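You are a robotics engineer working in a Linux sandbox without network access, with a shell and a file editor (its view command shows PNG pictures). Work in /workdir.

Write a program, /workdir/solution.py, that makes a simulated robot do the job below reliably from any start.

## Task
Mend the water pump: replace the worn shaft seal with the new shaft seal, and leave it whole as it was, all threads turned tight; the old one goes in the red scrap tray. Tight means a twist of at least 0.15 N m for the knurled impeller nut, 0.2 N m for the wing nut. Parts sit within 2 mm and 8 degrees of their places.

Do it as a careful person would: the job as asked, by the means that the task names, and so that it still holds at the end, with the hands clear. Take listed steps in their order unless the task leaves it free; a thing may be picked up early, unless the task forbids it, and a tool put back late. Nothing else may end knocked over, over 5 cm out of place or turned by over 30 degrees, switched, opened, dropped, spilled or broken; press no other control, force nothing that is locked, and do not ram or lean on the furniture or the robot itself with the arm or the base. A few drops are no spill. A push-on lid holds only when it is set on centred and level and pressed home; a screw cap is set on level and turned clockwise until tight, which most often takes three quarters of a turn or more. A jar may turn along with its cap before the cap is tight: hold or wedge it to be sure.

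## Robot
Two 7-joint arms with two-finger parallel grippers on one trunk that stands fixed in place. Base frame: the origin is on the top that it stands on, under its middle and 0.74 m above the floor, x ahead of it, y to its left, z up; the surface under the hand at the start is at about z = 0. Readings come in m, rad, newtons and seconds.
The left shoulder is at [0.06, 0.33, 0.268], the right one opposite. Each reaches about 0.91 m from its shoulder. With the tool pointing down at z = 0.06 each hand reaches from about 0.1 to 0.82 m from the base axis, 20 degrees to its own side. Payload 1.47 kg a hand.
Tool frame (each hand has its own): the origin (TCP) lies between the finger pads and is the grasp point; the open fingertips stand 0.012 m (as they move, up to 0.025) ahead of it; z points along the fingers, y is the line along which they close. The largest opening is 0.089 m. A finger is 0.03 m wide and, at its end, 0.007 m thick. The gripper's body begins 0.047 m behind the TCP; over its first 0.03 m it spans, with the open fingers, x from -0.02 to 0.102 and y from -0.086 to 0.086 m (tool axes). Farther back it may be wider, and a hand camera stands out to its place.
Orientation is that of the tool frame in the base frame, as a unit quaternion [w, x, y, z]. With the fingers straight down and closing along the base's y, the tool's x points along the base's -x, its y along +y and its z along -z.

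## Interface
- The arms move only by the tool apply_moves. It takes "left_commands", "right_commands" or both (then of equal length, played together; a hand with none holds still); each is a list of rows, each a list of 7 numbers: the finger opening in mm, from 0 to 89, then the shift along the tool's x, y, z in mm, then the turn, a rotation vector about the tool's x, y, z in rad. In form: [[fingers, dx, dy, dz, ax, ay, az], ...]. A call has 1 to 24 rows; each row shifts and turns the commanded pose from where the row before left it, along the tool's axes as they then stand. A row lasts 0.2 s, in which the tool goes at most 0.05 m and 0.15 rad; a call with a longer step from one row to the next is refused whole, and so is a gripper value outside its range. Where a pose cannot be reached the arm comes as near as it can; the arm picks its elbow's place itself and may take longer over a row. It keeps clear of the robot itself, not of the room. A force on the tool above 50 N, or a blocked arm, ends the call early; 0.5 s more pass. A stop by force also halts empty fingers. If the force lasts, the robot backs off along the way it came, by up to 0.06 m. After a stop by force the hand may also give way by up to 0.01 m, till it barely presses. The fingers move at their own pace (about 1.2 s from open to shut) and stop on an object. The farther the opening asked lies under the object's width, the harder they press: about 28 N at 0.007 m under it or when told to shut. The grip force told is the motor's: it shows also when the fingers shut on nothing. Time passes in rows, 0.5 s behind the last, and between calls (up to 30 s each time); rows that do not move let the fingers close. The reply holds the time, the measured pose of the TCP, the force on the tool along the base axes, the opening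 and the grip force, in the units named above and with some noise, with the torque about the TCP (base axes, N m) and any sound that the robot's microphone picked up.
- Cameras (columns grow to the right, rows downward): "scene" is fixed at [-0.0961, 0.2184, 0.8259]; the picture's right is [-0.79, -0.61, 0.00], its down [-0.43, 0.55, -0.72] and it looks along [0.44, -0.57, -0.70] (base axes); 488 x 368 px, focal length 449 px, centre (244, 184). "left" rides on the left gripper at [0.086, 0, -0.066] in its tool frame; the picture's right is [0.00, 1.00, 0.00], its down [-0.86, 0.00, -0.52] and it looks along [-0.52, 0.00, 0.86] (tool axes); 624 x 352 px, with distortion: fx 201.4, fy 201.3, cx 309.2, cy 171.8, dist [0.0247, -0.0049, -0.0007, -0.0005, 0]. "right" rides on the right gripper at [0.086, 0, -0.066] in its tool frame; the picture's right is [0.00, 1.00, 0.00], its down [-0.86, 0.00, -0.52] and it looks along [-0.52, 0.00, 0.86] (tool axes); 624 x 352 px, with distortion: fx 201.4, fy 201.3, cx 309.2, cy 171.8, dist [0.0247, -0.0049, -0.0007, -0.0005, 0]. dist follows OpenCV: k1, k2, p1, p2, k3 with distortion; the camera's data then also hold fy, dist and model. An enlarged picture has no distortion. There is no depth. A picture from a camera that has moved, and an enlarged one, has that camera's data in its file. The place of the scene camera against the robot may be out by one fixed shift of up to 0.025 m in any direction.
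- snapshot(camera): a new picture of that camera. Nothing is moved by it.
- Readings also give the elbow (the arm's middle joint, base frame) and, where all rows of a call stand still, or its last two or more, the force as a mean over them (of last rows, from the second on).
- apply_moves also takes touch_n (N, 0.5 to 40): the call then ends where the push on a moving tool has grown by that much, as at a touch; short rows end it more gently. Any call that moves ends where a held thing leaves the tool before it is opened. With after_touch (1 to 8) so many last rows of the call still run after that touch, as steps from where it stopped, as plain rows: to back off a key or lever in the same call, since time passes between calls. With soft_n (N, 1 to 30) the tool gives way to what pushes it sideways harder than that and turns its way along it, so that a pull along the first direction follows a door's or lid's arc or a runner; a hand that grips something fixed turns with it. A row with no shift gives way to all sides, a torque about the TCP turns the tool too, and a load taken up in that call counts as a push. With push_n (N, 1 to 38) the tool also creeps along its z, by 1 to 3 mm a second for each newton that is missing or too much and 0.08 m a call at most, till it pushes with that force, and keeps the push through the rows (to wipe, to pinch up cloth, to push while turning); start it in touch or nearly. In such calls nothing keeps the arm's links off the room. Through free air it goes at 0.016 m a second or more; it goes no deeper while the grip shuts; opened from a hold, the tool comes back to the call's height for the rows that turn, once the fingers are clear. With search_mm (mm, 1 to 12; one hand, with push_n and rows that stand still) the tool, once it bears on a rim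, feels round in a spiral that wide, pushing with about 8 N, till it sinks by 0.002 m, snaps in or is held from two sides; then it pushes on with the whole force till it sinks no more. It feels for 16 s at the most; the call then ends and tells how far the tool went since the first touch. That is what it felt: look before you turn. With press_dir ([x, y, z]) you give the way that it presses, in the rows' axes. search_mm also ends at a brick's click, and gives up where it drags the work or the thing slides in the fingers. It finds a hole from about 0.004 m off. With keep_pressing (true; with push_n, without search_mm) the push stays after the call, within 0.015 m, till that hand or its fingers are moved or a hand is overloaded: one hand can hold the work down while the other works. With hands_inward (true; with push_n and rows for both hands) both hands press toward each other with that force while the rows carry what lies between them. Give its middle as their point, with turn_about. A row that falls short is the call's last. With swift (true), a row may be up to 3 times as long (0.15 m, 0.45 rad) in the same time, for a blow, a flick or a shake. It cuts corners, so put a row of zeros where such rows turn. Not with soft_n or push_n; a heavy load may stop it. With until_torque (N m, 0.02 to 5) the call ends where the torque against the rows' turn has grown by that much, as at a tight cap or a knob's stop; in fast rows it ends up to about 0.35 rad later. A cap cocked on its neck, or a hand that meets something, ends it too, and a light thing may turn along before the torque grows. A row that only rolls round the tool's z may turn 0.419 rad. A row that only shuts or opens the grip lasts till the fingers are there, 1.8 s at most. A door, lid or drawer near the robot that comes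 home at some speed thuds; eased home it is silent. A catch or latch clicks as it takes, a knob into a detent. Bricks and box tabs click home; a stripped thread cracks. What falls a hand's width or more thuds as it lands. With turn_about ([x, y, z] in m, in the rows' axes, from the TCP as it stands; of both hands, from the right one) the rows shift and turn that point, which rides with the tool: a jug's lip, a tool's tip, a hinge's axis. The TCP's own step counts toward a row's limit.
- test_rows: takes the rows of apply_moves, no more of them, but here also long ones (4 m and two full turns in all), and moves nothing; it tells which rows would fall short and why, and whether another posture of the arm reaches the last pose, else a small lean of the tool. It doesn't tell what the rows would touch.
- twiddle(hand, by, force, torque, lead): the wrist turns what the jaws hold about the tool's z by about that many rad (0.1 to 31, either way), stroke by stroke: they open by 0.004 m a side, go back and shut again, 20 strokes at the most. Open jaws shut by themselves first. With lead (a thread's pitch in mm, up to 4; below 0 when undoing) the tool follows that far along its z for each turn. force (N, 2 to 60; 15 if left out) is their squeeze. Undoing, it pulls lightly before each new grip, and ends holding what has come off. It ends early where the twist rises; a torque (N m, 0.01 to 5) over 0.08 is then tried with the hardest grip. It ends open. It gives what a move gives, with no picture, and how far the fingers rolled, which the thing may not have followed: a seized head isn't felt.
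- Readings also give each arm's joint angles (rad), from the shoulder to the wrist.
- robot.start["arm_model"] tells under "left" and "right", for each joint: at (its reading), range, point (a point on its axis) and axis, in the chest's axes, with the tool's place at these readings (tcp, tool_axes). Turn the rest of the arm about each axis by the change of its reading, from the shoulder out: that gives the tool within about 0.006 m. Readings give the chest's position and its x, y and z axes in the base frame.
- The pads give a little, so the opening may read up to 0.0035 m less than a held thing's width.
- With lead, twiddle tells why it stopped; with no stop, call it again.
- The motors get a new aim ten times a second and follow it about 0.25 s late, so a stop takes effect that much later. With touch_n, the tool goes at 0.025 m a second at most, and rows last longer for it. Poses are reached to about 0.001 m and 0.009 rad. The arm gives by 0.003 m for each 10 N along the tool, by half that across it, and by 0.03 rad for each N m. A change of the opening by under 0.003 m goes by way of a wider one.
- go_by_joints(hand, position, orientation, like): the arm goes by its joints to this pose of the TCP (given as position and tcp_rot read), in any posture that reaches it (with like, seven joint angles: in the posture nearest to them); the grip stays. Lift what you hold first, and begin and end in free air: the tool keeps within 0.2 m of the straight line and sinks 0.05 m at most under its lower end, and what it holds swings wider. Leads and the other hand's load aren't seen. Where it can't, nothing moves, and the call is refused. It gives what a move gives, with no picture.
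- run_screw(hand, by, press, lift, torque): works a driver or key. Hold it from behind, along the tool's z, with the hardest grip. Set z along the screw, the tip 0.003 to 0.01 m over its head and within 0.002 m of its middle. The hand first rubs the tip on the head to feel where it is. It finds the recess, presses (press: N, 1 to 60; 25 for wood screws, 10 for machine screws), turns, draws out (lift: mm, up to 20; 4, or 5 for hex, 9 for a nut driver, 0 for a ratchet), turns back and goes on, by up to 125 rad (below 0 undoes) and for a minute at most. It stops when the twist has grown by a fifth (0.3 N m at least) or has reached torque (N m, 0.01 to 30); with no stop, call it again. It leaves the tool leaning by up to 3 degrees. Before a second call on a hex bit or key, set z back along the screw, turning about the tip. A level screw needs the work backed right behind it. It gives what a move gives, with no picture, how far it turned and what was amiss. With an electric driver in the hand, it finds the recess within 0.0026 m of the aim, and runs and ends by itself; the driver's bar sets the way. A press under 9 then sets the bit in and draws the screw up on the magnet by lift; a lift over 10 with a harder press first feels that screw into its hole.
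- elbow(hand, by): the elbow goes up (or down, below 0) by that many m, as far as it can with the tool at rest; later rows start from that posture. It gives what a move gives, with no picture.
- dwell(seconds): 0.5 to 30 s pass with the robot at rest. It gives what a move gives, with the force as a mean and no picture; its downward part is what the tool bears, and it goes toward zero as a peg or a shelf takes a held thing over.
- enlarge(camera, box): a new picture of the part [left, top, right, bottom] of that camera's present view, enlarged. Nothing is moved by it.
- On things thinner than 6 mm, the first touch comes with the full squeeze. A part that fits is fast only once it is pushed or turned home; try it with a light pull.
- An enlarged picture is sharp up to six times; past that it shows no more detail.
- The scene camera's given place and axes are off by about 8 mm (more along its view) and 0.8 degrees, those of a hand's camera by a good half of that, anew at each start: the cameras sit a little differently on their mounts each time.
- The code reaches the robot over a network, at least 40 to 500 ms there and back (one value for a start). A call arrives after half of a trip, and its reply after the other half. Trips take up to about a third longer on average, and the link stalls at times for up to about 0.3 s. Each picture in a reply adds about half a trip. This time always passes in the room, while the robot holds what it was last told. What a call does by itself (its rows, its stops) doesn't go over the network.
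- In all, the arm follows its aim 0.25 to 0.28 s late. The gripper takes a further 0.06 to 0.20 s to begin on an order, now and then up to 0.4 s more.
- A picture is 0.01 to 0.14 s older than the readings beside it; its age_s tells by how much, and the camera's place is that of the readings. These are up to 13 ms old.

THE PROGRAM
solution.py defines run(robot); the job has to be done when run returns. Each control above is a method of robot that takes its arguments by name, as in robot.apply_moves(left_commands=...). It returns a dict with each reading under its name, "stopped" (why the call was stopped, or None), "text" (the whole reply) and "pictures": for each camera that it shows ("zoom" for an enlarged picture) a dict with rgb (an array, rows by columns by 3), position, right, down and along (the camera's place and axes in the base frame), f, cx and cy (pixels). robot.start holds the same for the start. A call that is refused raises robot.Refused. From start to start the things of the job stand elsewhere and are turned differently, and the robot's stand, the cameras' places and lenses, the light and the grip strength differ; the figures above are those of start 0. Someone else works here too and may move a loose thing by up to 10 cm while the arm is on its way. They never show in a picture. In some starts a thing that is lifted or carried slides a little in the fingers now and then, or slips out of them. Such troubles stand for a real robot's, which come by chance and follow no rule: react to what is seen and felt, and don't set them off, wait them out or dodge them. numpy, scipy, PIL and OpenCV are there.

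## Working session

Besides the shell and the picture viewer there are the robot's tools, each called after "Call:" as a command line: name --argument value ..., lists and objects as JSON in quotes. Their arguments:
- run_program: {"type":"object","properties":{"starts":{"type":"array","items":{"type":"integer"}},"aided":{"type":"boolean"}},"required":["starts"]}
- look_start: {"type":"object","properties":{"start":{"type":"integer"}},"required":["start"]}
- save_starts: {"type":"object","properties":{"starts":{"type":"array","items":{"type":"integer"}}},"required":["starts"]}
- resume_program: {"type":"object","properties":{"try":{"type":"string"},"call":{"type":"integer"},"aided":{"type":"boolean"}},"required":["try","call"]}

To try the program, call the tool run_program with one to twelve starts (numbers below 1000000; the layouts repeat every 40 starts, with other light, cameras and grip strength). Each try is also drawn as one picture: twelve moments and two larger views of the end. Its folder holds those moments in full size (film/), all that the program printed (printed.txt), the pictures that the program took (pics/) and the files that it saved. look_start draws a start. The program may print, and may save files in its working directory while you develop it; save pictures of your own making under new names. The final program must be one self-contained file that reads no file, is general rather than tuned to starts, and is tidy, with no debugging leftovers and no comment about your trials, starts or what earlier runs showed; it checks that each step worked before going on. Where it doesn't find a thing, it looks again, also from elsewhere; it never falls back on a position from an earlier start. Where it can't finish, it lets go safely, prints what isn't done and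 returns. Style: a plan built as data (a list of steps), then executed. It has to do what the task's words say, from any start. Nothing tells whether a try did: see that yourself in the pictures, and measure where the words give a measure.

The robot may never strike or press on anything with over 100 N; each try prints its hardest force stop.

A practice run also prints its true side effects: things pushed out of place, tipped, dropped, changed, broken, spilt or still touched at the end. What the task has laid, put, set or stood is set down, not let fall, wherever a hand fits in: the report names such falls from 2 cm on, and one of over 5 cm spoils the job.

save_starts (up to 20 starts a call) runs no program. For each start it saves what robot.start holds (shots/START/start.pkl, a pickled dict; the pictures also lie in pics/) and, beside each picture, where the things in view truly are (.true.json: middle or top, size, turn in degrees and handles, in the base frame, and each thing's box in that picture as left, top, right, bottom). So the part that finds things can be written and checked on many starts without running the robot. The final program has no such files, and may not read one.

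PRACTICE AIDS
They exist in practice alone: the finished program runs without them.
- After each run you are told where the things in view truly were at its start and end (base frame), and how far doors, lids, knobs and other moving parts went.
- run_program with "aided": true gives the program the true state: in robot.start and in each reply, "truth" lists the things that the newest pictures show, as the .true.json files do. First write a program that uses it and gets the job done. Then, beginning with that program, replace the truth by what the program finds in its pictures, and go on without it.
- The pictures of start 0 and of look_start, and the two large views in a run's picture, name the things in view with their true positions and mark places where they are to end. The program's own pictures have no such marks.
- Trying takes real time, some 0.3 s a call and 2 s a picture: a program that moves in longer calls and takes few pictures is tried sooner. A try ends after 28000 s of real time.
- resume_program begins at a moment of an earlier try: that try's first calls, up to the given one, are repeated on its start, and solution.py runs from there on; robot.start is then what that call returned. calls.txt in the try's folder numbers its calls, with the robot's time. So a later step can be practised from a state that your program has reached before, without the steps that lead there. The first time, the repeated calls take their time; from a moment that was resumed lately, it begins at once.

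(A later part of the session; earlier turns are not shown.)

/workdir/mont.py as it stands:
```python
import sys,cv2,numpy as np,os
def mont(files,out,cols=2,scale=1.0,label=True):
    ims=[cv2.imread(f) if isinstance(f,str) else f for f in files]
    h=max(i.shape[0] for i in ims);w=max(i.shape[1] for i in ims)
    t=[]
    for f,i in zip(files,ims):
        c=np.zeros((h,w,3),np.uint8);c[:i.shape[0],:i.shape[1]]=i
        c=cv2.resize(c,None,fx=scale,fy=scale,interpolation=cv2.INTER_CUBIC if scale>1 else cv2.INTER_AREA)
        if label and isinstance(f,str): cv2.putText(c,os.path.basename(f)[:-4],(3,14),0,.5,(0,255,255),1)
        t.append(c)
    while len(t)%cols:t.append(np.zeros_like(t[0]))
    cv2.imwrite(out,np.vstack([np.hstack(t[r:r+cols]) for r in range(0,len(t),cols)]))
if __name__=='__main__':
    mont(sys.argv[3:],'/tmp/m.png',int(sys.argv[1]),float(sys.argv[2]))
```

Call:
run_program --starts '[0,4,6,13,15,17,22,27,31,34,36,38]' --aided true

```text
start 0: the program ran to its end; ended at 44 s after 36 calls; force stops 0; side effects: none; picture: runs/019_start0/film.png
truly, at the start (base frame, m): new shaft seal middle [0.199, -0.372, 0.006], turned 88.0 degrees; brass impeller middle [0.253, -0.12, 0.096], turned -90.0 degrees; pump cover middle [0.253, -0.12, 0.116], turned -90.0 degrees; knurled impeller nut middle [0.253, -0.12, 0.11], turned -90.0 degrees; wing nut middle [0.253, -0.058, 0.12], turned -90.0 degrees; wing nut middle [0.253, -0.182, 0.12], turned -90.0 degrees; red scrap tray top [0.328, -0.32, 0.004], turned -90.0 degrees; leaflet middle [0.552, -0.036, 0.133], turned -78.0 degrees; water pump body middle [0.258, -0.12, 0.06], turned -90.0 degrees; creased slot liner middle [0.337, -0.542, 0.039], turned -90.0 degrees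; creased slot liner middle [0.291, -0.542, 0.039], turned -90.0 degrees; creased slot liner middle [0.337, -0.598, 0.039], turned -90.0 degrees; creased slot liner middle [0.245, -0.542, 0.039], turned -90.0 degrees; creased slot liner middle [0.291, -0.598, 0.039], turned -90.0 degrees; scrap tray middle [0.328, -0.32, 0.016], turned -90.0 degrees; creased slot liner middle [0.245, -0.598, 0.039], turned -90.0 degrees
truly, at the end (base frame, m): new shaft seal middle [0.199, -0.372, 0.006], turned 88.0 degrees; brass impeller middle [0.253, -0.12, 0.096], turned -90.0 degrees; pump cover middle [0.253, -0.12, 0.116], turned -90.0 degrees; knurled impeller nut middle [0.253, -0.12, 0.11], turned -90.0 degrees; wing nut middle [0.253, -0.058, 0.12], turned -90.0 degrees; wing nut middle [0.253, -0.182, 0.12], turned -90.0 degrees; red scrap tray top [0.328, -0.32, 0.004], turned -90.0 degrees; scrap tray middle [0.328, -0.32, 0.016], turned -90.0 degrees; seal card middle [0.213, -0.29, 0.002], turned -90.0 degrees; water pump body middle [0.258, -0.12, 0.06], turned -90.0 degrees; creased slot liner middle [0.337, -0.542, 0.039], turned -90.0 degrees; creased slot liner middle [0.291, -0.542, 0.039], turned -90.0 degrees; creased slot liner middle [0.245, -0.542, 0.039], turned -90.0 degrees; creased slot liner middle [0.199, -0.542, 0.039], turned -90.0 degrees; liner rack middle [0.268, -0.57, 0.015], turned -90.0 degrees; creased slot liner middle [0.337, -0.598, 0.039], turned -90.0 degrees

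start 4: the program ran to its end; ended at 49 s after 36 calls; force stops 0; side effects: none; picture: runs/019_start4/film.png
truly, at the start (base frame, m): new shaft seal middle [0.205, -0.165, 0.006], turned 145.0 degrees; pump cover middle [0.203, -0.07, 0.116], turned -90.0 degrees; knurled impeller nut middle [0.203, -0.07, 0.11], turned -90.0 degrees; wing nut middle [0.203, -0.008, 0.12], turned -90.0 degrees; wing nut middle [0.203, -0.132, 0.12], turned -90.0 degrees; red scrap tray top [0.265, -0.259, 0.004], turned -103.0 degrees; leaflet middle [0.51, -0.16, 0.133], turned -97.0 degrees; creased slot liner middle [0.287, -0.492, 0.039], turned -90.0 degrees; creased slot liner middle [0.287, -0.548, 0.039], turned -90.0 degrees; creased slot liner middle [0.241, -0.492, 0.039], turned -90.0 degrees; water pump body middle [0.208, -0.07, 0.06], turned -90.0 degrees; leaflet middle [0.562, -0.705, 0.133], turned -90.0 degrees; liner rack middle [0.218, -0.52, 0.015], turned -90.0 degrees; scrap tray middle [0.265, -0.259, 0.016], turned -103.0 degrees
truly, at the end (base frame, m): new shaft seal middle [0.205, -0.165, 0.006], turned 145.0 degrees; pump cover middle [0.203, -0.07, 0.116], turned -90.0 degrees; knurled impeller nut middle [0.203, -0.07, 0.11], turned -90.0 degrees; wing nut middle [0.203, -0.008, 0.12], turned -90.0 degrees; wing nut middle [0.203, -0.132, 0.12], turned -90.0 degrees; red scrap tray top [0.265, -0.259, 0.004], turned -103.0 degrees; scrap tray middle [0.265, -0.259, 0.016], turned -103.0 degrees; seal card middle [0.163, -0.24, 0.002], turned -90.0 degrees; water pump body middle [0.208, -0.07, 0.06], turned -90.0 degrees; leaflet middle [0.51, -0.16, 0.133], turned -97.0 degrees; creased slot liner middle [0.287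, -0.492, 0.039], turned -90.0 degrees; creased slot liner middle [0.241, -0.492, 0.039], turned -90.0 degrees; creased slot liner middle [0.195, -0.492, 0.039], turned -90.0 degrees; creased slot liner middle [0.149, -0.492, 0.039], turned -90.0 degrees; liner rack middle [0.218, -0.52, 0.015], turned -90.0 degrees; creased slot liner middle [0.287, -0.548, 0.039], turned -90.0 degrees

start 6: the program ran to its end; ended at 41 s after 36 calls; force stops 0; side effects: none; picture: runs/019_start6/film.png
truly, at the start (base frame, m): new shaft seal middle [0.159, -0.563, 0.006], turned -175.0 degrees; brass impeller middle [0.253, -0.32, 0.096], turned -90.0 degrees; pump cover middle [0.253, -0.32, 0.116], turned -90.0 degrees; knurled impeller nut middle [0.253, -0.32, 0.11], turned -90.0 degrees; wing nut middle [0.253, -0.258, 0.12], turned -90.0 degrees; wing nut middle [0.253, -0.382, 0.12], turned -90.0 degrees; red scrap tray top [0.328, -0.52, 0.004], turned -90.0 degrees; water pump body middle [0.258, -0.32, 0.06], turned -90.0 degrees; leaflet middle [0.561, -0.236, 0.133], turned -101.0 degrees; scrap tray middle [0.328, -0.52, 0.016], turned -90.0 degrees; seal card middle [0.213, -0.49, 0.002], turned -90.0 degrees; three-eared end shield middle [0.347, 0.135, 0.014], turned -90.0 degrees; fuse cover middle [0.238, 0.075, 0.015], turned -90.0 degrees
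truly, at the end (base frame, m): new shaft seal middle [0.159, -0.563, 0.006], turned -175.0 degrees; pump cover middle [0.253, -0.32, 0.116], turned -90.0 degrees; knurled impeller nut middle [0.253, -0.32, 0.11], turned -90.0 degrees; wing nut middle [0.253, -0.258, 0.12], turned -90.0 degrees; wing nut middle [0.253, -0.382, 0.12], turned -90.0 degrees; red scrap tray top [0.328, -0.52, 0.004], turned -90.0 degrees; scrap tray middle [0.328, -0.52, 0.016], turned -90.0 degrees; seal card middle [0.213, -0.49, 0.002], turned -90.0 degrees; water pump body middle [0.258, -0.32, 0.06], turned -90.0 degrees; creased slot liner middle [0.337, -0.742, 0.039], turned -90.0 degrees; creased slot liner middle [0.291, -0.742, 0.039], turned -90.0 degrees; creased slot liner middle [0.245, -0.742, 0.039], turned -90.0 degrees; creased slot liner middle [0.199, -0.742, 0.039], turned -90.0 degrees; liner rack middle [0.268, -0.77, 0.015], turned -90.0 degrees; creased slot liner middle [0.337, -0.798, 0.039], turned -90.0 degrees; creased slot liner middle [0.291, -0.798, 0.039], turned -90.0 degrees

start 13: the program ran to its end; ended at 56 s after 36 calls; force stops 0; side effects: none; picture: runs/019_start13/film.png
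truly, at the start (base frame, m): new shaft seal middle [0.158, -0.249, 0.006], turned 39.0 degrees; brass impeller middle [0.253, -0.12, 0.096], turned -90.0 degrees; pump cover middle [0.253, -0.12, 0.116], turned -90.0 degrees; knurled impeller nut middle [0.253, -0.12, 0.11], turned -90.0 degrees; wing nut middle [0.253, -0.058, 0.12], turned -90.0 degrees; wing nut middle [0.253, -0.182, 0.12], turned -90.0 degrees; red scrap tray top [0.226, -0.382, 0.004], turned -13.0 degrees; creased slot liner middle [0.337, -0.542, 0.039], turned -90.0 degrees; creased slot liner middle [0.291, -0.542, 0.039], turned -90.0 degrees; creased slot liner middle [0.245, -0.542, 0.039], turned -90.0 degrees; water pump body middle [0.258, -0.12, 0.06], turned -90.0 degrees; creased slot liner middle [0.199, -0.542, 0.039], turned -90.0 degrees; creased slot liner middle [0.337, -0.598, 0.039], turned -90.0 degrees; creased slot liner middle [0.291, -0.598, 0.039], turned -90.0 degrees; creased slot liner middle [0.245, -0.598, 0.039], turned -90.0 degrees; scrap tray middle [0.226, -0.382, 0.016], turned -13.0 degrees
truly, at the end (base frame, m): new shaft seal middle [0.158, -0.249, 0.006], turned 39.0 degrees; brass impeller middle [0.253, -0.12, 0.096], turned -90.0 degrees; pump cover middle [0.253, -0.12, 0.116], turned -90.0 degrees; knurled impeller nut middle [0.253, -0.12, 0.11], turned -90.0 degrees; wing nut middle [0.253, -0.058, 0.12], turned -90.0 degrees; wing nut middle [0.253, -0.182, 0.12], turned -90.0 degrees; red scrap tray top [0.226, -0.382, 0.004], turned -13.0 degrees; scrap tray middle [0.226, -0.382, 0.016], turned -13.0 degrees; creased slot liner middle [0.245, -0.542, 0.039], turned -90.0 degrees; seal card middle [0.213, -0.29, 0.002], turned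 -90.0 degrees; creased slot liner middle [0.291, -0.542, 0.039], turned -90.0 degrees; creased slot liner middle [0.199, -0.542, 0.039], turned -90.0 degrees; creased slot liner middle [0.337, -0.542, 0.039], turned -90.0 degrees; creased slot liner middle [0.245, -0.598, 0.039], turned -90.0 degrees; liner rack middle [0.268, -0.57, 0.015], turned -90.0 degrees; creased slot liner middle [0.291, -0.598, 0.039], turned -90.0 degrees

start 15: the program ran to its end; ended at 49 s after 36 calls; force stops 0; side effects: none; picture: runs/019_start15/film.png
truly, at the start (base frame, m): new shaft seal middle [0.17, -0.315, 0.006], turned 81.0 degrees; brass impeller middle [0.253, -0.12, 0.096], turned -90.0 degrees; pump cover middle [0.253, -0.12, 0.116], turned -90.0 degrees; knurled impeller nut middle [0.253, -0.12, 0.11], turned -90.0 degrees; wing nut middle [0.253, -0.058, 0.12], turned -90.0 degrees; wing nut middle [0.253, -0.182, 0.12], turned -90.0 degrees; red scrap tray top [0.328, -0.32, 0.004], turned -90.0 degrees; creased slot liner middle [0.337, -0.542, 0.039], turned -90.0 degrees; creased slot liner middle [0.291, -0.542, 0.039], turned -90.0 degrees; creased slot liner middle [0.245, -0.542, 0.039], turned -90.0 degrees; creased slot liner middle [0.337, -0.598, 0.039], turned -90.0 degrees; creased slot liner middle [0.291, -0.598, 0.039], turned -90.0 degrees; creased slot liner middle [0.199, -0.542, 0.039], turned -90.0 degrees; scrap tray middle [0.328, -0.32, 0.016], turned -90.0 degrees; creased slot liner middle [0.245, -0.598, 0.039], turned -90.0 degrees; water pump body middle [0.258, -0.12, 0.06], turned -90.0 degrees
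truly, at the end (base frame, m): new shaft seal middle [0.17, -0.315, 0.006], turned 81.0 degrees; brass impeller middle [0.253, -0.12, 0.096], turned -90.0 degrees; pump cover middle [0.253, -0.12, 0.116], turned -90.0 degrees; knurled impeller nut middle [0.253, -0.12, 0.11], turned -90.0 degrees; wing nut middle [0.253, -0.058, 0.12], turned -90.0 degrees; wing nut middle [0.253, -0.182, 0.12], turned -90.0 degrees; red scrap tray top [0.328, -0.32, 0.004], turned -90.0 degrees; scrap tray middle [0.328, -0.32, 0.016], turned -90.0 degrees; seal card middle [0.213, -0.29, 0.002], turned -90.0 degrees; water pump body middle [0.258, -0.12, 0.06], turned -90.0 degrees; creased slot liner middle [0.337, -0.542, 0.039], turned -90.0 degrees; creased slot liner middle [0.291, -0.542, 0.039], turned -90.0 degrees; creased slot liner middle [0.245, -0.542, 0.039], turned -90.0 degrees; creased slot liner middle [0.199, -0.542, 0.039], turned -90.0 degrees; liner rack middle [0.268, -0.57, 0.015], turned -90.0 degrees; creased slot liner middle [0.337, -0.598, 0.039], turned -90.0 degrees

start 17: the program ran to its end; ended at 43 s after 36 calls; force stops 0; side effects: none; picture: runs/019_start17/film.png
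truly, at the start (base frame, m): new shaft seal middle [0.186, -0.076, 0.006], turned -122.0 degrees; pump cover middle [0.253, -0.17, 0.116], turned -90.0 degrees; knurled impeller nut middle [0.253, -0.17, 0.11], turned -90.0 degrees; wing nut middle [0.253, -0.108, 0.12], turned -90.0 degrees; wing nut middle [0.253, -0.232, 0.12], turned -90.0 degrees; red scrap tray top [0.299, -0.359, 0.004], turned 101.0 degrees; creased slot liner middle [0.337, -0.592, 0.039], turned -90.0 degrees; creased slot liner middle [0.291, -0.592, 0.039], turned -90.0 degrees; creased slot liner middle [0.337, -0.648, 0.039], turned -90.0 degrees; creased slot liner middle [0.245, -0.592, 0.039], turned -90.0 degrees; creased slot liner middle [0.291, -0.648, 0.039], turned -90.0 degrees; creased slot liner middle [0.245, -0.648, 0.039], turned -90.0 degrees; creased slot liner middle [0.199, -0.592, 0.039], turned -90.0 degrees; water pump body middle [0.258, -0.17, 0.06], turned -90.0 degrees; liner rack middle [0.268, -0.62, 0.015], turned -90.0 degrees; leaflet middle [0.539, -0.248, 0.133], turned -86.0 degrees
truly, at the end (base frame, m): new shaft seal middle [0.186, -0.076, 0.006], turned -122.0 degrees; pump cover middle [0.253, -0.17, 0.116], turned -90.0 degrees; knurled impeller nut middle [0.253, -0.17, 0.11], turned -90.0 degrees; wing nut middle [0.253, -0.108, 0.12], turned -90.0 degrees; wing nut middle [0.253, -0.232, 0.12], turned -90.0 degrees; red scrap tray top [0.299, -0.359, 0.004], turned 101.0 degrees; scrap tray middle [0.299, -0.359, 0.016], turned 101.0 degrees; seal card middle [0.213, -0.34, 0.002], turned -90.0 degrees; water pump body middle [0.258, -0.17, 0.06], turned -90.0 degrees; leaflet middle [0.539, -0.248, 0.133], turned -86.0 degrees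; creased slot liner middle [0.291, -0.592, 0.039], turned -90.0 degrees; creased slot liner middle [0.337, -0.592, 0.039], turned -90.0 degrees; creased slot liner middle [0.245, -0.592, 0.039], turned -90.0 degrees; creased slot liner middle [0.199, -0.592, 0.039], turned -90.0 degrees; liner rack middle [0.268, -0.62, 0.015], turned -90.0 degrees; creased slot liner middle [0.291, -0.648, 0.039], turned -90.0 degrees

start 22: the program ran to its end; ended at 47 s after 36 calls; force stops 0; side effects: none; picture: runs/019_start22/film.png
truly, at the start (base frame, m): new shaft seal middle [0.197, -0.231, 0.006], turned 137.0 degrees; pump cover middle [0.203, -0.12, 0.116], turned -90.0 degrees; knurled impeller nut middle [0.203, -0.12, 0.11], turned -90.0 degrees; wing nut middle [0.203, -0.058, 0.12], turned -90.0 degrees; wing nut middle [0.203, -0.182, 0.12], turned -90.0 degrees; red scrap tray top [0.25, -0.326, 0.004], turned 87.0 degrees; leaflet middle [0.475, -0.174, 0.133], turned -93.0 degrees; creased slot liner middle [0.287, -0.542, 0.039], turned -90.0 degrees; creased slot liner middle [0.241, -0.542, 0.039], turned -90.0 degrees; water pump body middle [0.208, -0.12, 0.06], turned -90.0 degrees; creased slot liner middle [0.287, -0.598, 0.039], turned -90.0 degrees; creased slot liner middle [0.241, -0.598, 0.039], turned -90.0 degrees; creased slot liner middle [0.195, -0.542, 0.039], turned -90.0 degrees; creased slot liner middle [0.195, -0.598, 0.039], turned -90.0 degrees; liner rack middle [0.218, -0.57, 0.015], turned -90.0 degrees; scrap tray middle [0.25, -0.326, 0.016], turned 87.0 degrees
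truly, at the end (base frame, m): new shaft seal middle [0.197, -0.231, 0.006], turned 137.0 degrees; pump cover middle [0.203, -0.12, 0.116], turned -90.0 degrees; wing nut middle [0.203, -0.058, 0.12], turned -90.0 degrees; wing nut middle [0.203, -0.182, 0.12], turned -90.0 degrees; red scrap tray top [0.25, -0.326, 0.004], turned 87.0 degrees; scrap tray middle [0.25, -0.326, 0.016], turned 87.0 degrees; seal card middle [0.163, -0.29, 0.002], turned -90.0 degrees; water pump body middle [0.208, -0.12, 0.06], turned -90.0 degrees; creased slot liner middle [0.241, -0.542, 0.039], turned -90.0 degrees; creased slot liner middle [0.287, -0.542, 0.039], turned -90.0 degrees; creased slot liner middle [0.195, -0.542, 0.039], turned -90.0 degrees; leaflet middle [0.475, -0.174, 0.133], turned -93.0 degrees; creased slot liner middle [0.149, -0.542, 0.039], turned -90.0 degrees; liner rack middle [0.218, -0.57, 0.015], turned -90.0 degrees; creased slot liner middle [0.241, -0.598, 0.039], turned -90.0 degrees; creased slot liner middle [0.287, -0.598, 0.039], turned -90.0 degrees

start 27: the program ran to its end; ended at 44 s after 36 calls; force stops 0; side effects: none; picture: runs/019_start27/film.png
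truly, at the start (base frame, m): new shaft seal middle [0.231, 0.018, 0.006], turned -101.0 degrees; brass impeller middle [0.203, -0.07, 0.096], turned -90.0 degrees; pump cover middle [0.203, -0.07, 0.116], turned -90.0 degrees; knurled impeller nut middle [0.203, -0.07, 0.11], turned -90.0 degrees; wing nut middle [0.203, -0.008, 0.12], turned -90.0 degrees; wing nut middle [0.203, -0.132, 0.12], turned -90.0 degrees; red scrap tray top [0.27, -0.231, 0.004], turned 68.0 degrees; scrap tray middle [0.27, -0.231, 0.016], turned 68.0 degrees; creased slot liner middle [0.287, -0.492, 0.039], turned -90.0 degrees; leaflet middle [0.504, -0.007, 0.133], turned -104.0 degrees; creased slot liner middle [0.241, -0.492, 0.039], turned -90.0 degrees; seal card middle [0.163, -0.24, 0.002], turned -90.0 degrees; water pump body middle [0.208, -0.07, 0.06], turned -90.0 degrees; creased slot liner middle [0.195, -0.492, 0.039], turned -90.0 degrees; creased slot liner middle [0.287, -0.548, 0.039], turned -90.0 degrees; creased slot liner middle [0.241, -0.548, 0.039], turned -90.0 degrees
truly, at the end (base frame, m): new shaft seal middle [0.231, 0.018, 0.006], turned -101.0 degrees; brass impeller middle [0.203, -0.07, 0.096], turned -90.0 degrees; pump cover middle [0.203, -0.07, 0.116], turned -90.0 degrees; knurled impeller nut middle [0.203, -0.07, 0.11], turned -90.0 degrees; wing nut middle [0.203, -0.008, 0.12], turned -90.0 degrees; wing nut middle [0.203, -0.132, 0.12], turned -90.0 degrees; red scrap tray top [0.27, -0.231, 0.004], turned 68.0 degrees; scrap tray middle [0.27, -0.231, 0.016], turned 68.0 degrees; seal card middle [0.163, -0.24, 0.002], turned -90.0 degrees; water pump body middle [0.208, -0.07, 0.06], turned -90.0 degrees; creased slot liner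 middle [0.287, -0.492, 0.039], turned -90.0 degrees; creased slot liner middle [0.241, -0.492, 0.039], turned -90.0 degrees; creased slot liner middle [0.195, -0.492, 0.039], turned -90.0 degrees; leaflet middle [0.504, -0.007, 0.133], turned -104.0 degrees; liner rack middle [0.218, -0.52, 0.015], turned -90.0 degrees; creased slot liner middle [0.287, -0.548, 0.039], turned -90.0 degrees

start 31: the program ran to its end; ended at 43 s after 36 calls; force stops 0; side effects: none; picture: runs/019_start31/film.png
truly, at the start (base frame, m): new shaft seal middle [0.171, -0.472, 0.006], turned 3.0 degrees; pump cover middle [0.253, -0.22, 0.116], turned -90.0 degrees; knurled impeller nut middle [0.253, -0.22, 0.11], turned -90.0 degrees; wing nut middle [0.253, -0.158, 0.12], turned -90.0 degrees; wing nut middle [0.253, -0.282, 0.12], turned -90.0 degrees; red scrap tray top [0.328, -0.42, 0.004], turned -90.0 degrees; leaflet middle [0.527, -0.122, 0.133], turned -86.0 degrees; water pump body middle [0.258, -0.22, 0.06], turned -90.0 degrees; scrap tray middle [0.328, -0.42, 0.016], turned -90.0 degrees; seal card middle [0.213, -0.39, 0.002], turned -90.0 degrees; creased slot liner middle [0.291, -0.642, 0.039], turned -90.0 degrees; creased slot liner middle [0.337, -0.642, 0.039], turned -90.0 degrees; creased slot liner middle [0.245, -0.642, 0.039], turned -90.0 degrees; creased slot liner middle [0.199, -0.642, 0.039], turned -90.0 degrees; fuse cover middle [0.238, 0.175, 0.015], turned -90.0 degrees; creased slot liner middle [0.291, -0.698, 0.039], turned -90.0 degrees
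truly, at the end (base frame, m): new shaft seal middle [0.171, -0.472, 0.006], turned 3.0 degrees; pump cover middle [0.253, -0.22, 0.116], turned -90.0 degrees; knurled impeller nut middle [0.253, -0.22, 0.11], turned -90.0 degrees; wing nut middle [0.253, -0.158, 0.12], turned -90.0 degrees; wing nut middle [0.253, -0.282, 0.12], turned -90.0 degrees; red scrap tray top [0.328, -0.42, 0.004], turned -90.0 degrees; scrap tray middle [0.328, -0.42, 0.016], turned -90.0 degrees; seal card middle [0.213, -0.39, 0.002], turned -90.0 degrees; water pump body middle [0.258, -0.22, 0.06], turned -90.0 degrees; creased slot liner middle [0.337, -0.642, 0.039], turned -90.0 degrees; creased slot liner middle [0.291, -0.642, 0.039], turned -90.0 degrees; creased slot liner middle [0.245, -0.642, 0.039], turned -90.0 degrees; creased slot liner middle [0.199, -0.642, 0.039], turned -90.0 degrees; liner rack middle [0.268, -0.67, 0.015], turned -90.0 degrees; creased slot liner middle [0.337, -0.698, 0.039], turned -90.0 degrees; creased slot liner middle [0.291, -0.698, 0.039], turned -90.0 degrees

start 34: the program ran to its end; ended at 49 s after 36 calls; force stops 0; side effects: none; picture: runs/019_start34/film.png
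truly, at the start (base frame, m): new shaft seal middle [0.115, -0.236, 0.006], turned -117.0 degrees; brass impeller middle [0.203, -0.07, 0.096], turned -90.0 degrees; pump cover middle [0.203, -0.07, 0.116], turned -90.0 degrees; knurled impeller nut middle [0.203, -0.07, 0.11], turned -90.0 degrees; wing nut middle [0.203, -0.008, 0.12], turned -90.0 degrees; wing nut middle [0.203, -0.132, 0.12], turned -90.0 degrees; red scrap tray top [0.278, -0.27, 0.004], turned -90.0 degrees; creased slot liner middle [0.287, -0.492, 0.039], turned -90.0 degrees; creased slot liner middle [0.287, -0.548, 0.039], turned -90.0 degrees; creased slot liner middle [0.241, -0.492, 0.039], turned -90.0 degrees; creased slot liner middle [0.241, -0.548, 0.039], turned -90.0 degrees; creased slot liner middle [0.195, -0.492, 0.039], turned -90.0 degrees; leaflet middle [0.516, -0.055, 0.133], turned -82.0 degrees; creased slot liner middle [0.195, -0.548, 0.039], turned -90.0 degrees; scrap tray middle [0.278, -0.27, 0.016], turned -90.0 degrees; water pump body middle [0.208, -0.07, 0.06], turned -90.0 degrees
truly, at the end (base frame, m): new shaft seal middle [0.115, -0.236, 0.006], turned -117.0 degrees; brass impeller middle [0.203, -0.07, 0.096], turned -90.0 degrees; pump cover middle [0.203, -0.07, 0.116], turned -90.0 degrees; knurled impeller nut middle [0.203, -0.07, 0.11], turned -90.0 degrees; wing nut middle [0.203, -0.008, 0.12], turned -90.0 degrees; wing nut middle [0.203, -0.132, 0.12], turned -90.0 degrees; red scrap tray top [0.278, -0.27, 0.004], turned -90.0 degrees; scrap tray middle [0.278, -0.27, 0.016], turned -90.0 degrees; seal card middle [0.163, -0.24, 0.002], turned -90.0 degrees; water pump body middle [0.208, -0.07, 0.06], turned -90.0 degrees; creased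 slot liner middle [0.287, -0.492, 0.039], turned -90.0 degrees; creased slot liner middle [0.241, -0.492, 0.039], turned -90.0 degrees; creased slot liner middle [0.195, -0.492, 0.039], turned -90.0 degrees; creased slot liner middle [0.149, -0.492, 0.039], turned -90.0 degrees; liner rack middle [0.218, -0.52, 0.015], turned -90.0 degrees; creased slot liner middle [0.287, -0.548, 0.039], turned -90.0 degrees

start 36: the program ran to its end; ended at 51 s after 36 calls; force stops 0; side effects: none; picture: runs/019_start36/film.png
truly, at the start (base frame, m): new shaft seal middle [0.297, -0.1, 0.006], turned -80.0 degrees; brass impeller middle [0.203, -0.07, 0.096], turned -90.0 degrees; pump cover middle [0.203, -0.07, 0.116], turned -90.0 degrees; knurled impeller nut middle [0.203, -0.07, 0.11], turned -90.0 degrees; wing nut middle [0.203, -0.008, 0.12], turned -90.0 degrees; wing nut middle [0.203, -0.132, 0.12], turned -90.0 degrees; red scrap tray top [0.259, -0.211, 0.004], turned -93.0 degrees; leaflet middle [0.468, 0.037, 0.133], turned -85.0 degrees; creased slot liner middle [0.287, -0.492, 0.039], turned -90.0 degrees; water pump body middle [0.208, -0.07, 0.06], turned -90.0 degrees; scrap tray middle [0.259, -0.211, 0.016], turned -93.0 degrees; creased slot liner middle [0.241, -0.492, 0.039], turned -90.0 degrees; creased slot liner middle [0.195, -0.492, 0.039], turned -90.0 degrees; creased slot liner middle [0.287, -0.548, 0.039], turned -90.0 degrees; creased slot liner middle [0.241, -0.548, 0.039], turned -90.0 degrees; seal card middle [0.163, -0.24, 0.002], turned -90.0 degrees
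truly, at the end (base frame, m): new shaft seal middle [0.297, -0.1, 0.006], turned -80.0 degrees; brass impeller middle [0.203, -0.07, 0.096], turned -90.0 degrees; pump cover middle [0.203, -0.07, 0.116], turned -90.0 degrees; knurled impeller nut middle [0.203, -0.07, 0.11], turned -90.0 degrees; wing nut middle [0.203, -0.008, 0.12], turned -90.0 degrees; wing nut middle [0.203, -0.132, 0.12], turned -90.0 degrees; red scrap tray top [0.259, -0.211, 0.004], turned -93.0 degrees; scrap tray middle [0.259, -0.211, 0.016], turned -93.0 degrees; water pump body middle [0.208, -0.07, 0.06], turned -90.0 degrees; seal card middle [0.163, -0.24, 0.002], turned -90.0 degrees; creased slot liner middle [0.241, -0.492, 0.039], turned -90.0 degrees; creased slot liner middle [0.287, -0.492, 0.039], turned -90.0 degrees; creased slot liner middle [0.195, -0.492, 0.039], turned -90.0 degrees; leaflet middle [0.468, 0.037, 0.133], turned -85.0 degrees; liner rack middle [0.218, -0.52, 0.015], turned -90.0 degrees; creased slot liner middle [0.241, -0.548, 0.039], turned -90.0 degrees

start 38: the program ran to its end; ended at 53 s after 36 calls; force stops 0; side effects: none; picture: runs/019_start38/film.png
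truly, at the start (base frame, m): new shaft seal middle [0.115, -0.081, 0.006], turned -62.0 degrees; brass impeller middle [0.203, -0.12, 0.096], turned -90.0 degrees; pump cover middle [0.203, -0.12, 0.116], turned -90.0 degrees; knurled impeller nut middle [0.203, -0.12, 0.11], turned -90.0 degrees; wing nut middle [0.203, -0.058, 0.12], turned -90.0 degrees; wing nut middle [0.203, -0.182, 0.12], turned -90.0 degrees; red scrap tray top [0.278, -0.32, 0.004], turned -90.0 degrees; creased slot liner middle [0.287, -0.542, 0.039], turned -90.0 degrees; creased slot liner middle [0.241, -0.542, 0.039], turned -90.0 degrees; creased slot liner middle [0.287, -0.598, 0.039], turned -90.0 degrees; creased slot liner middle [0.195, -0.542, 0.039], turned -90.0 degrees; creased slot liner middle [0.241, -0.598, 0.039], turned -90.0 degrees; leaflet middle [0.484, -0.128, 0.133], turned -97.0 degrees; creased slot liner middle [0.195, -0.598, 0.039], turned -90.0 degrees; scrap tray middle [0.278, -0.32, 0.016], turned -90.0 degrees; creased slot liner middle [0.149, -0.542, 0.039], turned -90.0 degrees
truly, at the end (base frame, m): new shaft seal middle [0.115, -0.081, 0.006], turned -62.0 degrees; brass impeller middle [0.203, -0.12, 0.096], turned -90.0 degrees; pump cover middle [0.203, -0.12, 0.116], turned -90.0 degrees; knurled impeller nut middle [0.203, -0.12, 0.11], turned -90.0 degrees; wing nut middle [0.203, -0.058, 0.12], turned -90.0 degrees; wing nut middle [0.203, -0.182, 0.12], turned -90.0 degrees; red scrap tray top [0.278, -0.32, 0.004], turned -90.0 degrees; scrap tray middle [0.278, -0.32, 0.016], turned -90.0 degrees; seal card middle [0.163, -0.29, 0.002], turned -90.0 degrees; water pump body middle [0.208, -0.12, 0.06], turned -90.0 degrees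; creased slot liner middle [0.287, -0.542, 0.039], turned -90.0 degrees; creased slot liner middle [0.241, -0.542, 0.039], turned -90.0 degrees; creased slot liner middle [0.195, -0.542, 0.039], turned -90.0 degrees; leaflet middle [0.484, -0.128, 0.133], turned -97.0 degrees; creased slot liner middle [0.149, -0.542, 0.039], turned -90.0 degrees; liner rack middle [0.218, -0.57, 0.015], turned -90.0 degrees
```

```bash
cd /workdir; python3 mont.py 3 0.8 $(for s in 0 4 6 13 15 17 22 27 31 34 36 38; do echo runs/019_start$s/r01_wide.png; done)
```

```text
(no output)
```

View /tmp/m.png

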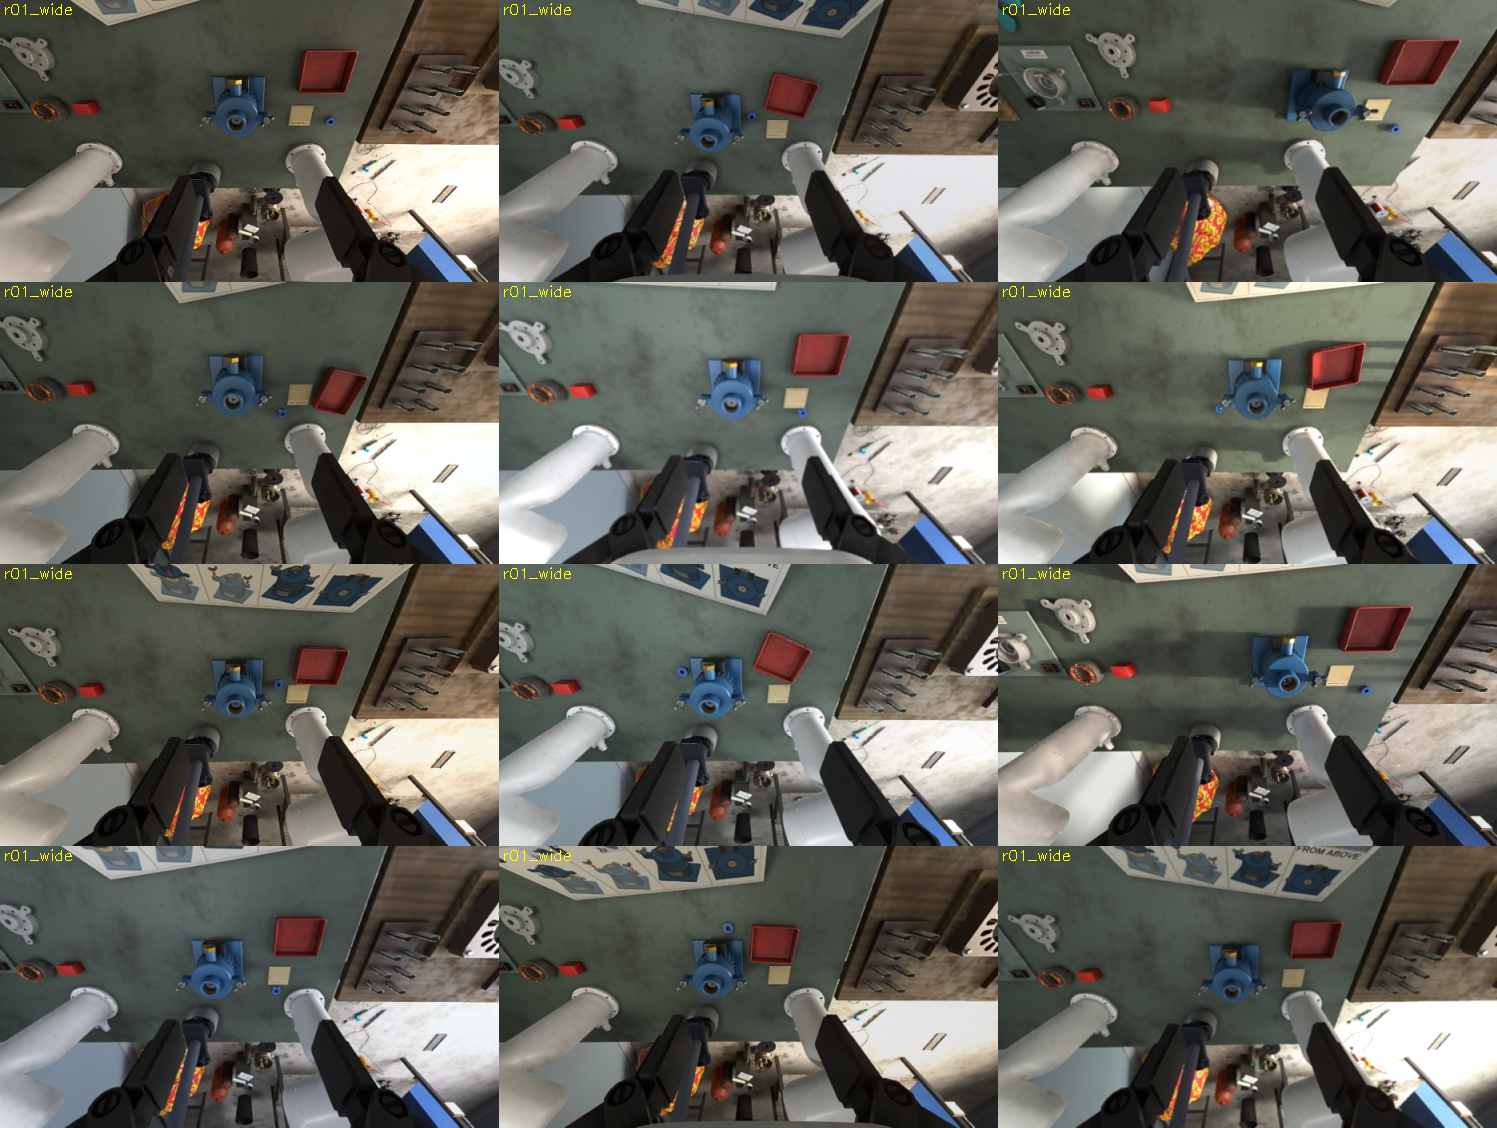

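```bash
cd /workdir && python3 mont.py 4 0.62 runs/019_start31/r0[2-9]*.png runs/019_start31/r1[0-5]*.png runs/019_start17/r0[6-8]*.png runs/019_start17/r1[01]*.png runs/019_start15/r13*.png
```

```text
(no output)
```

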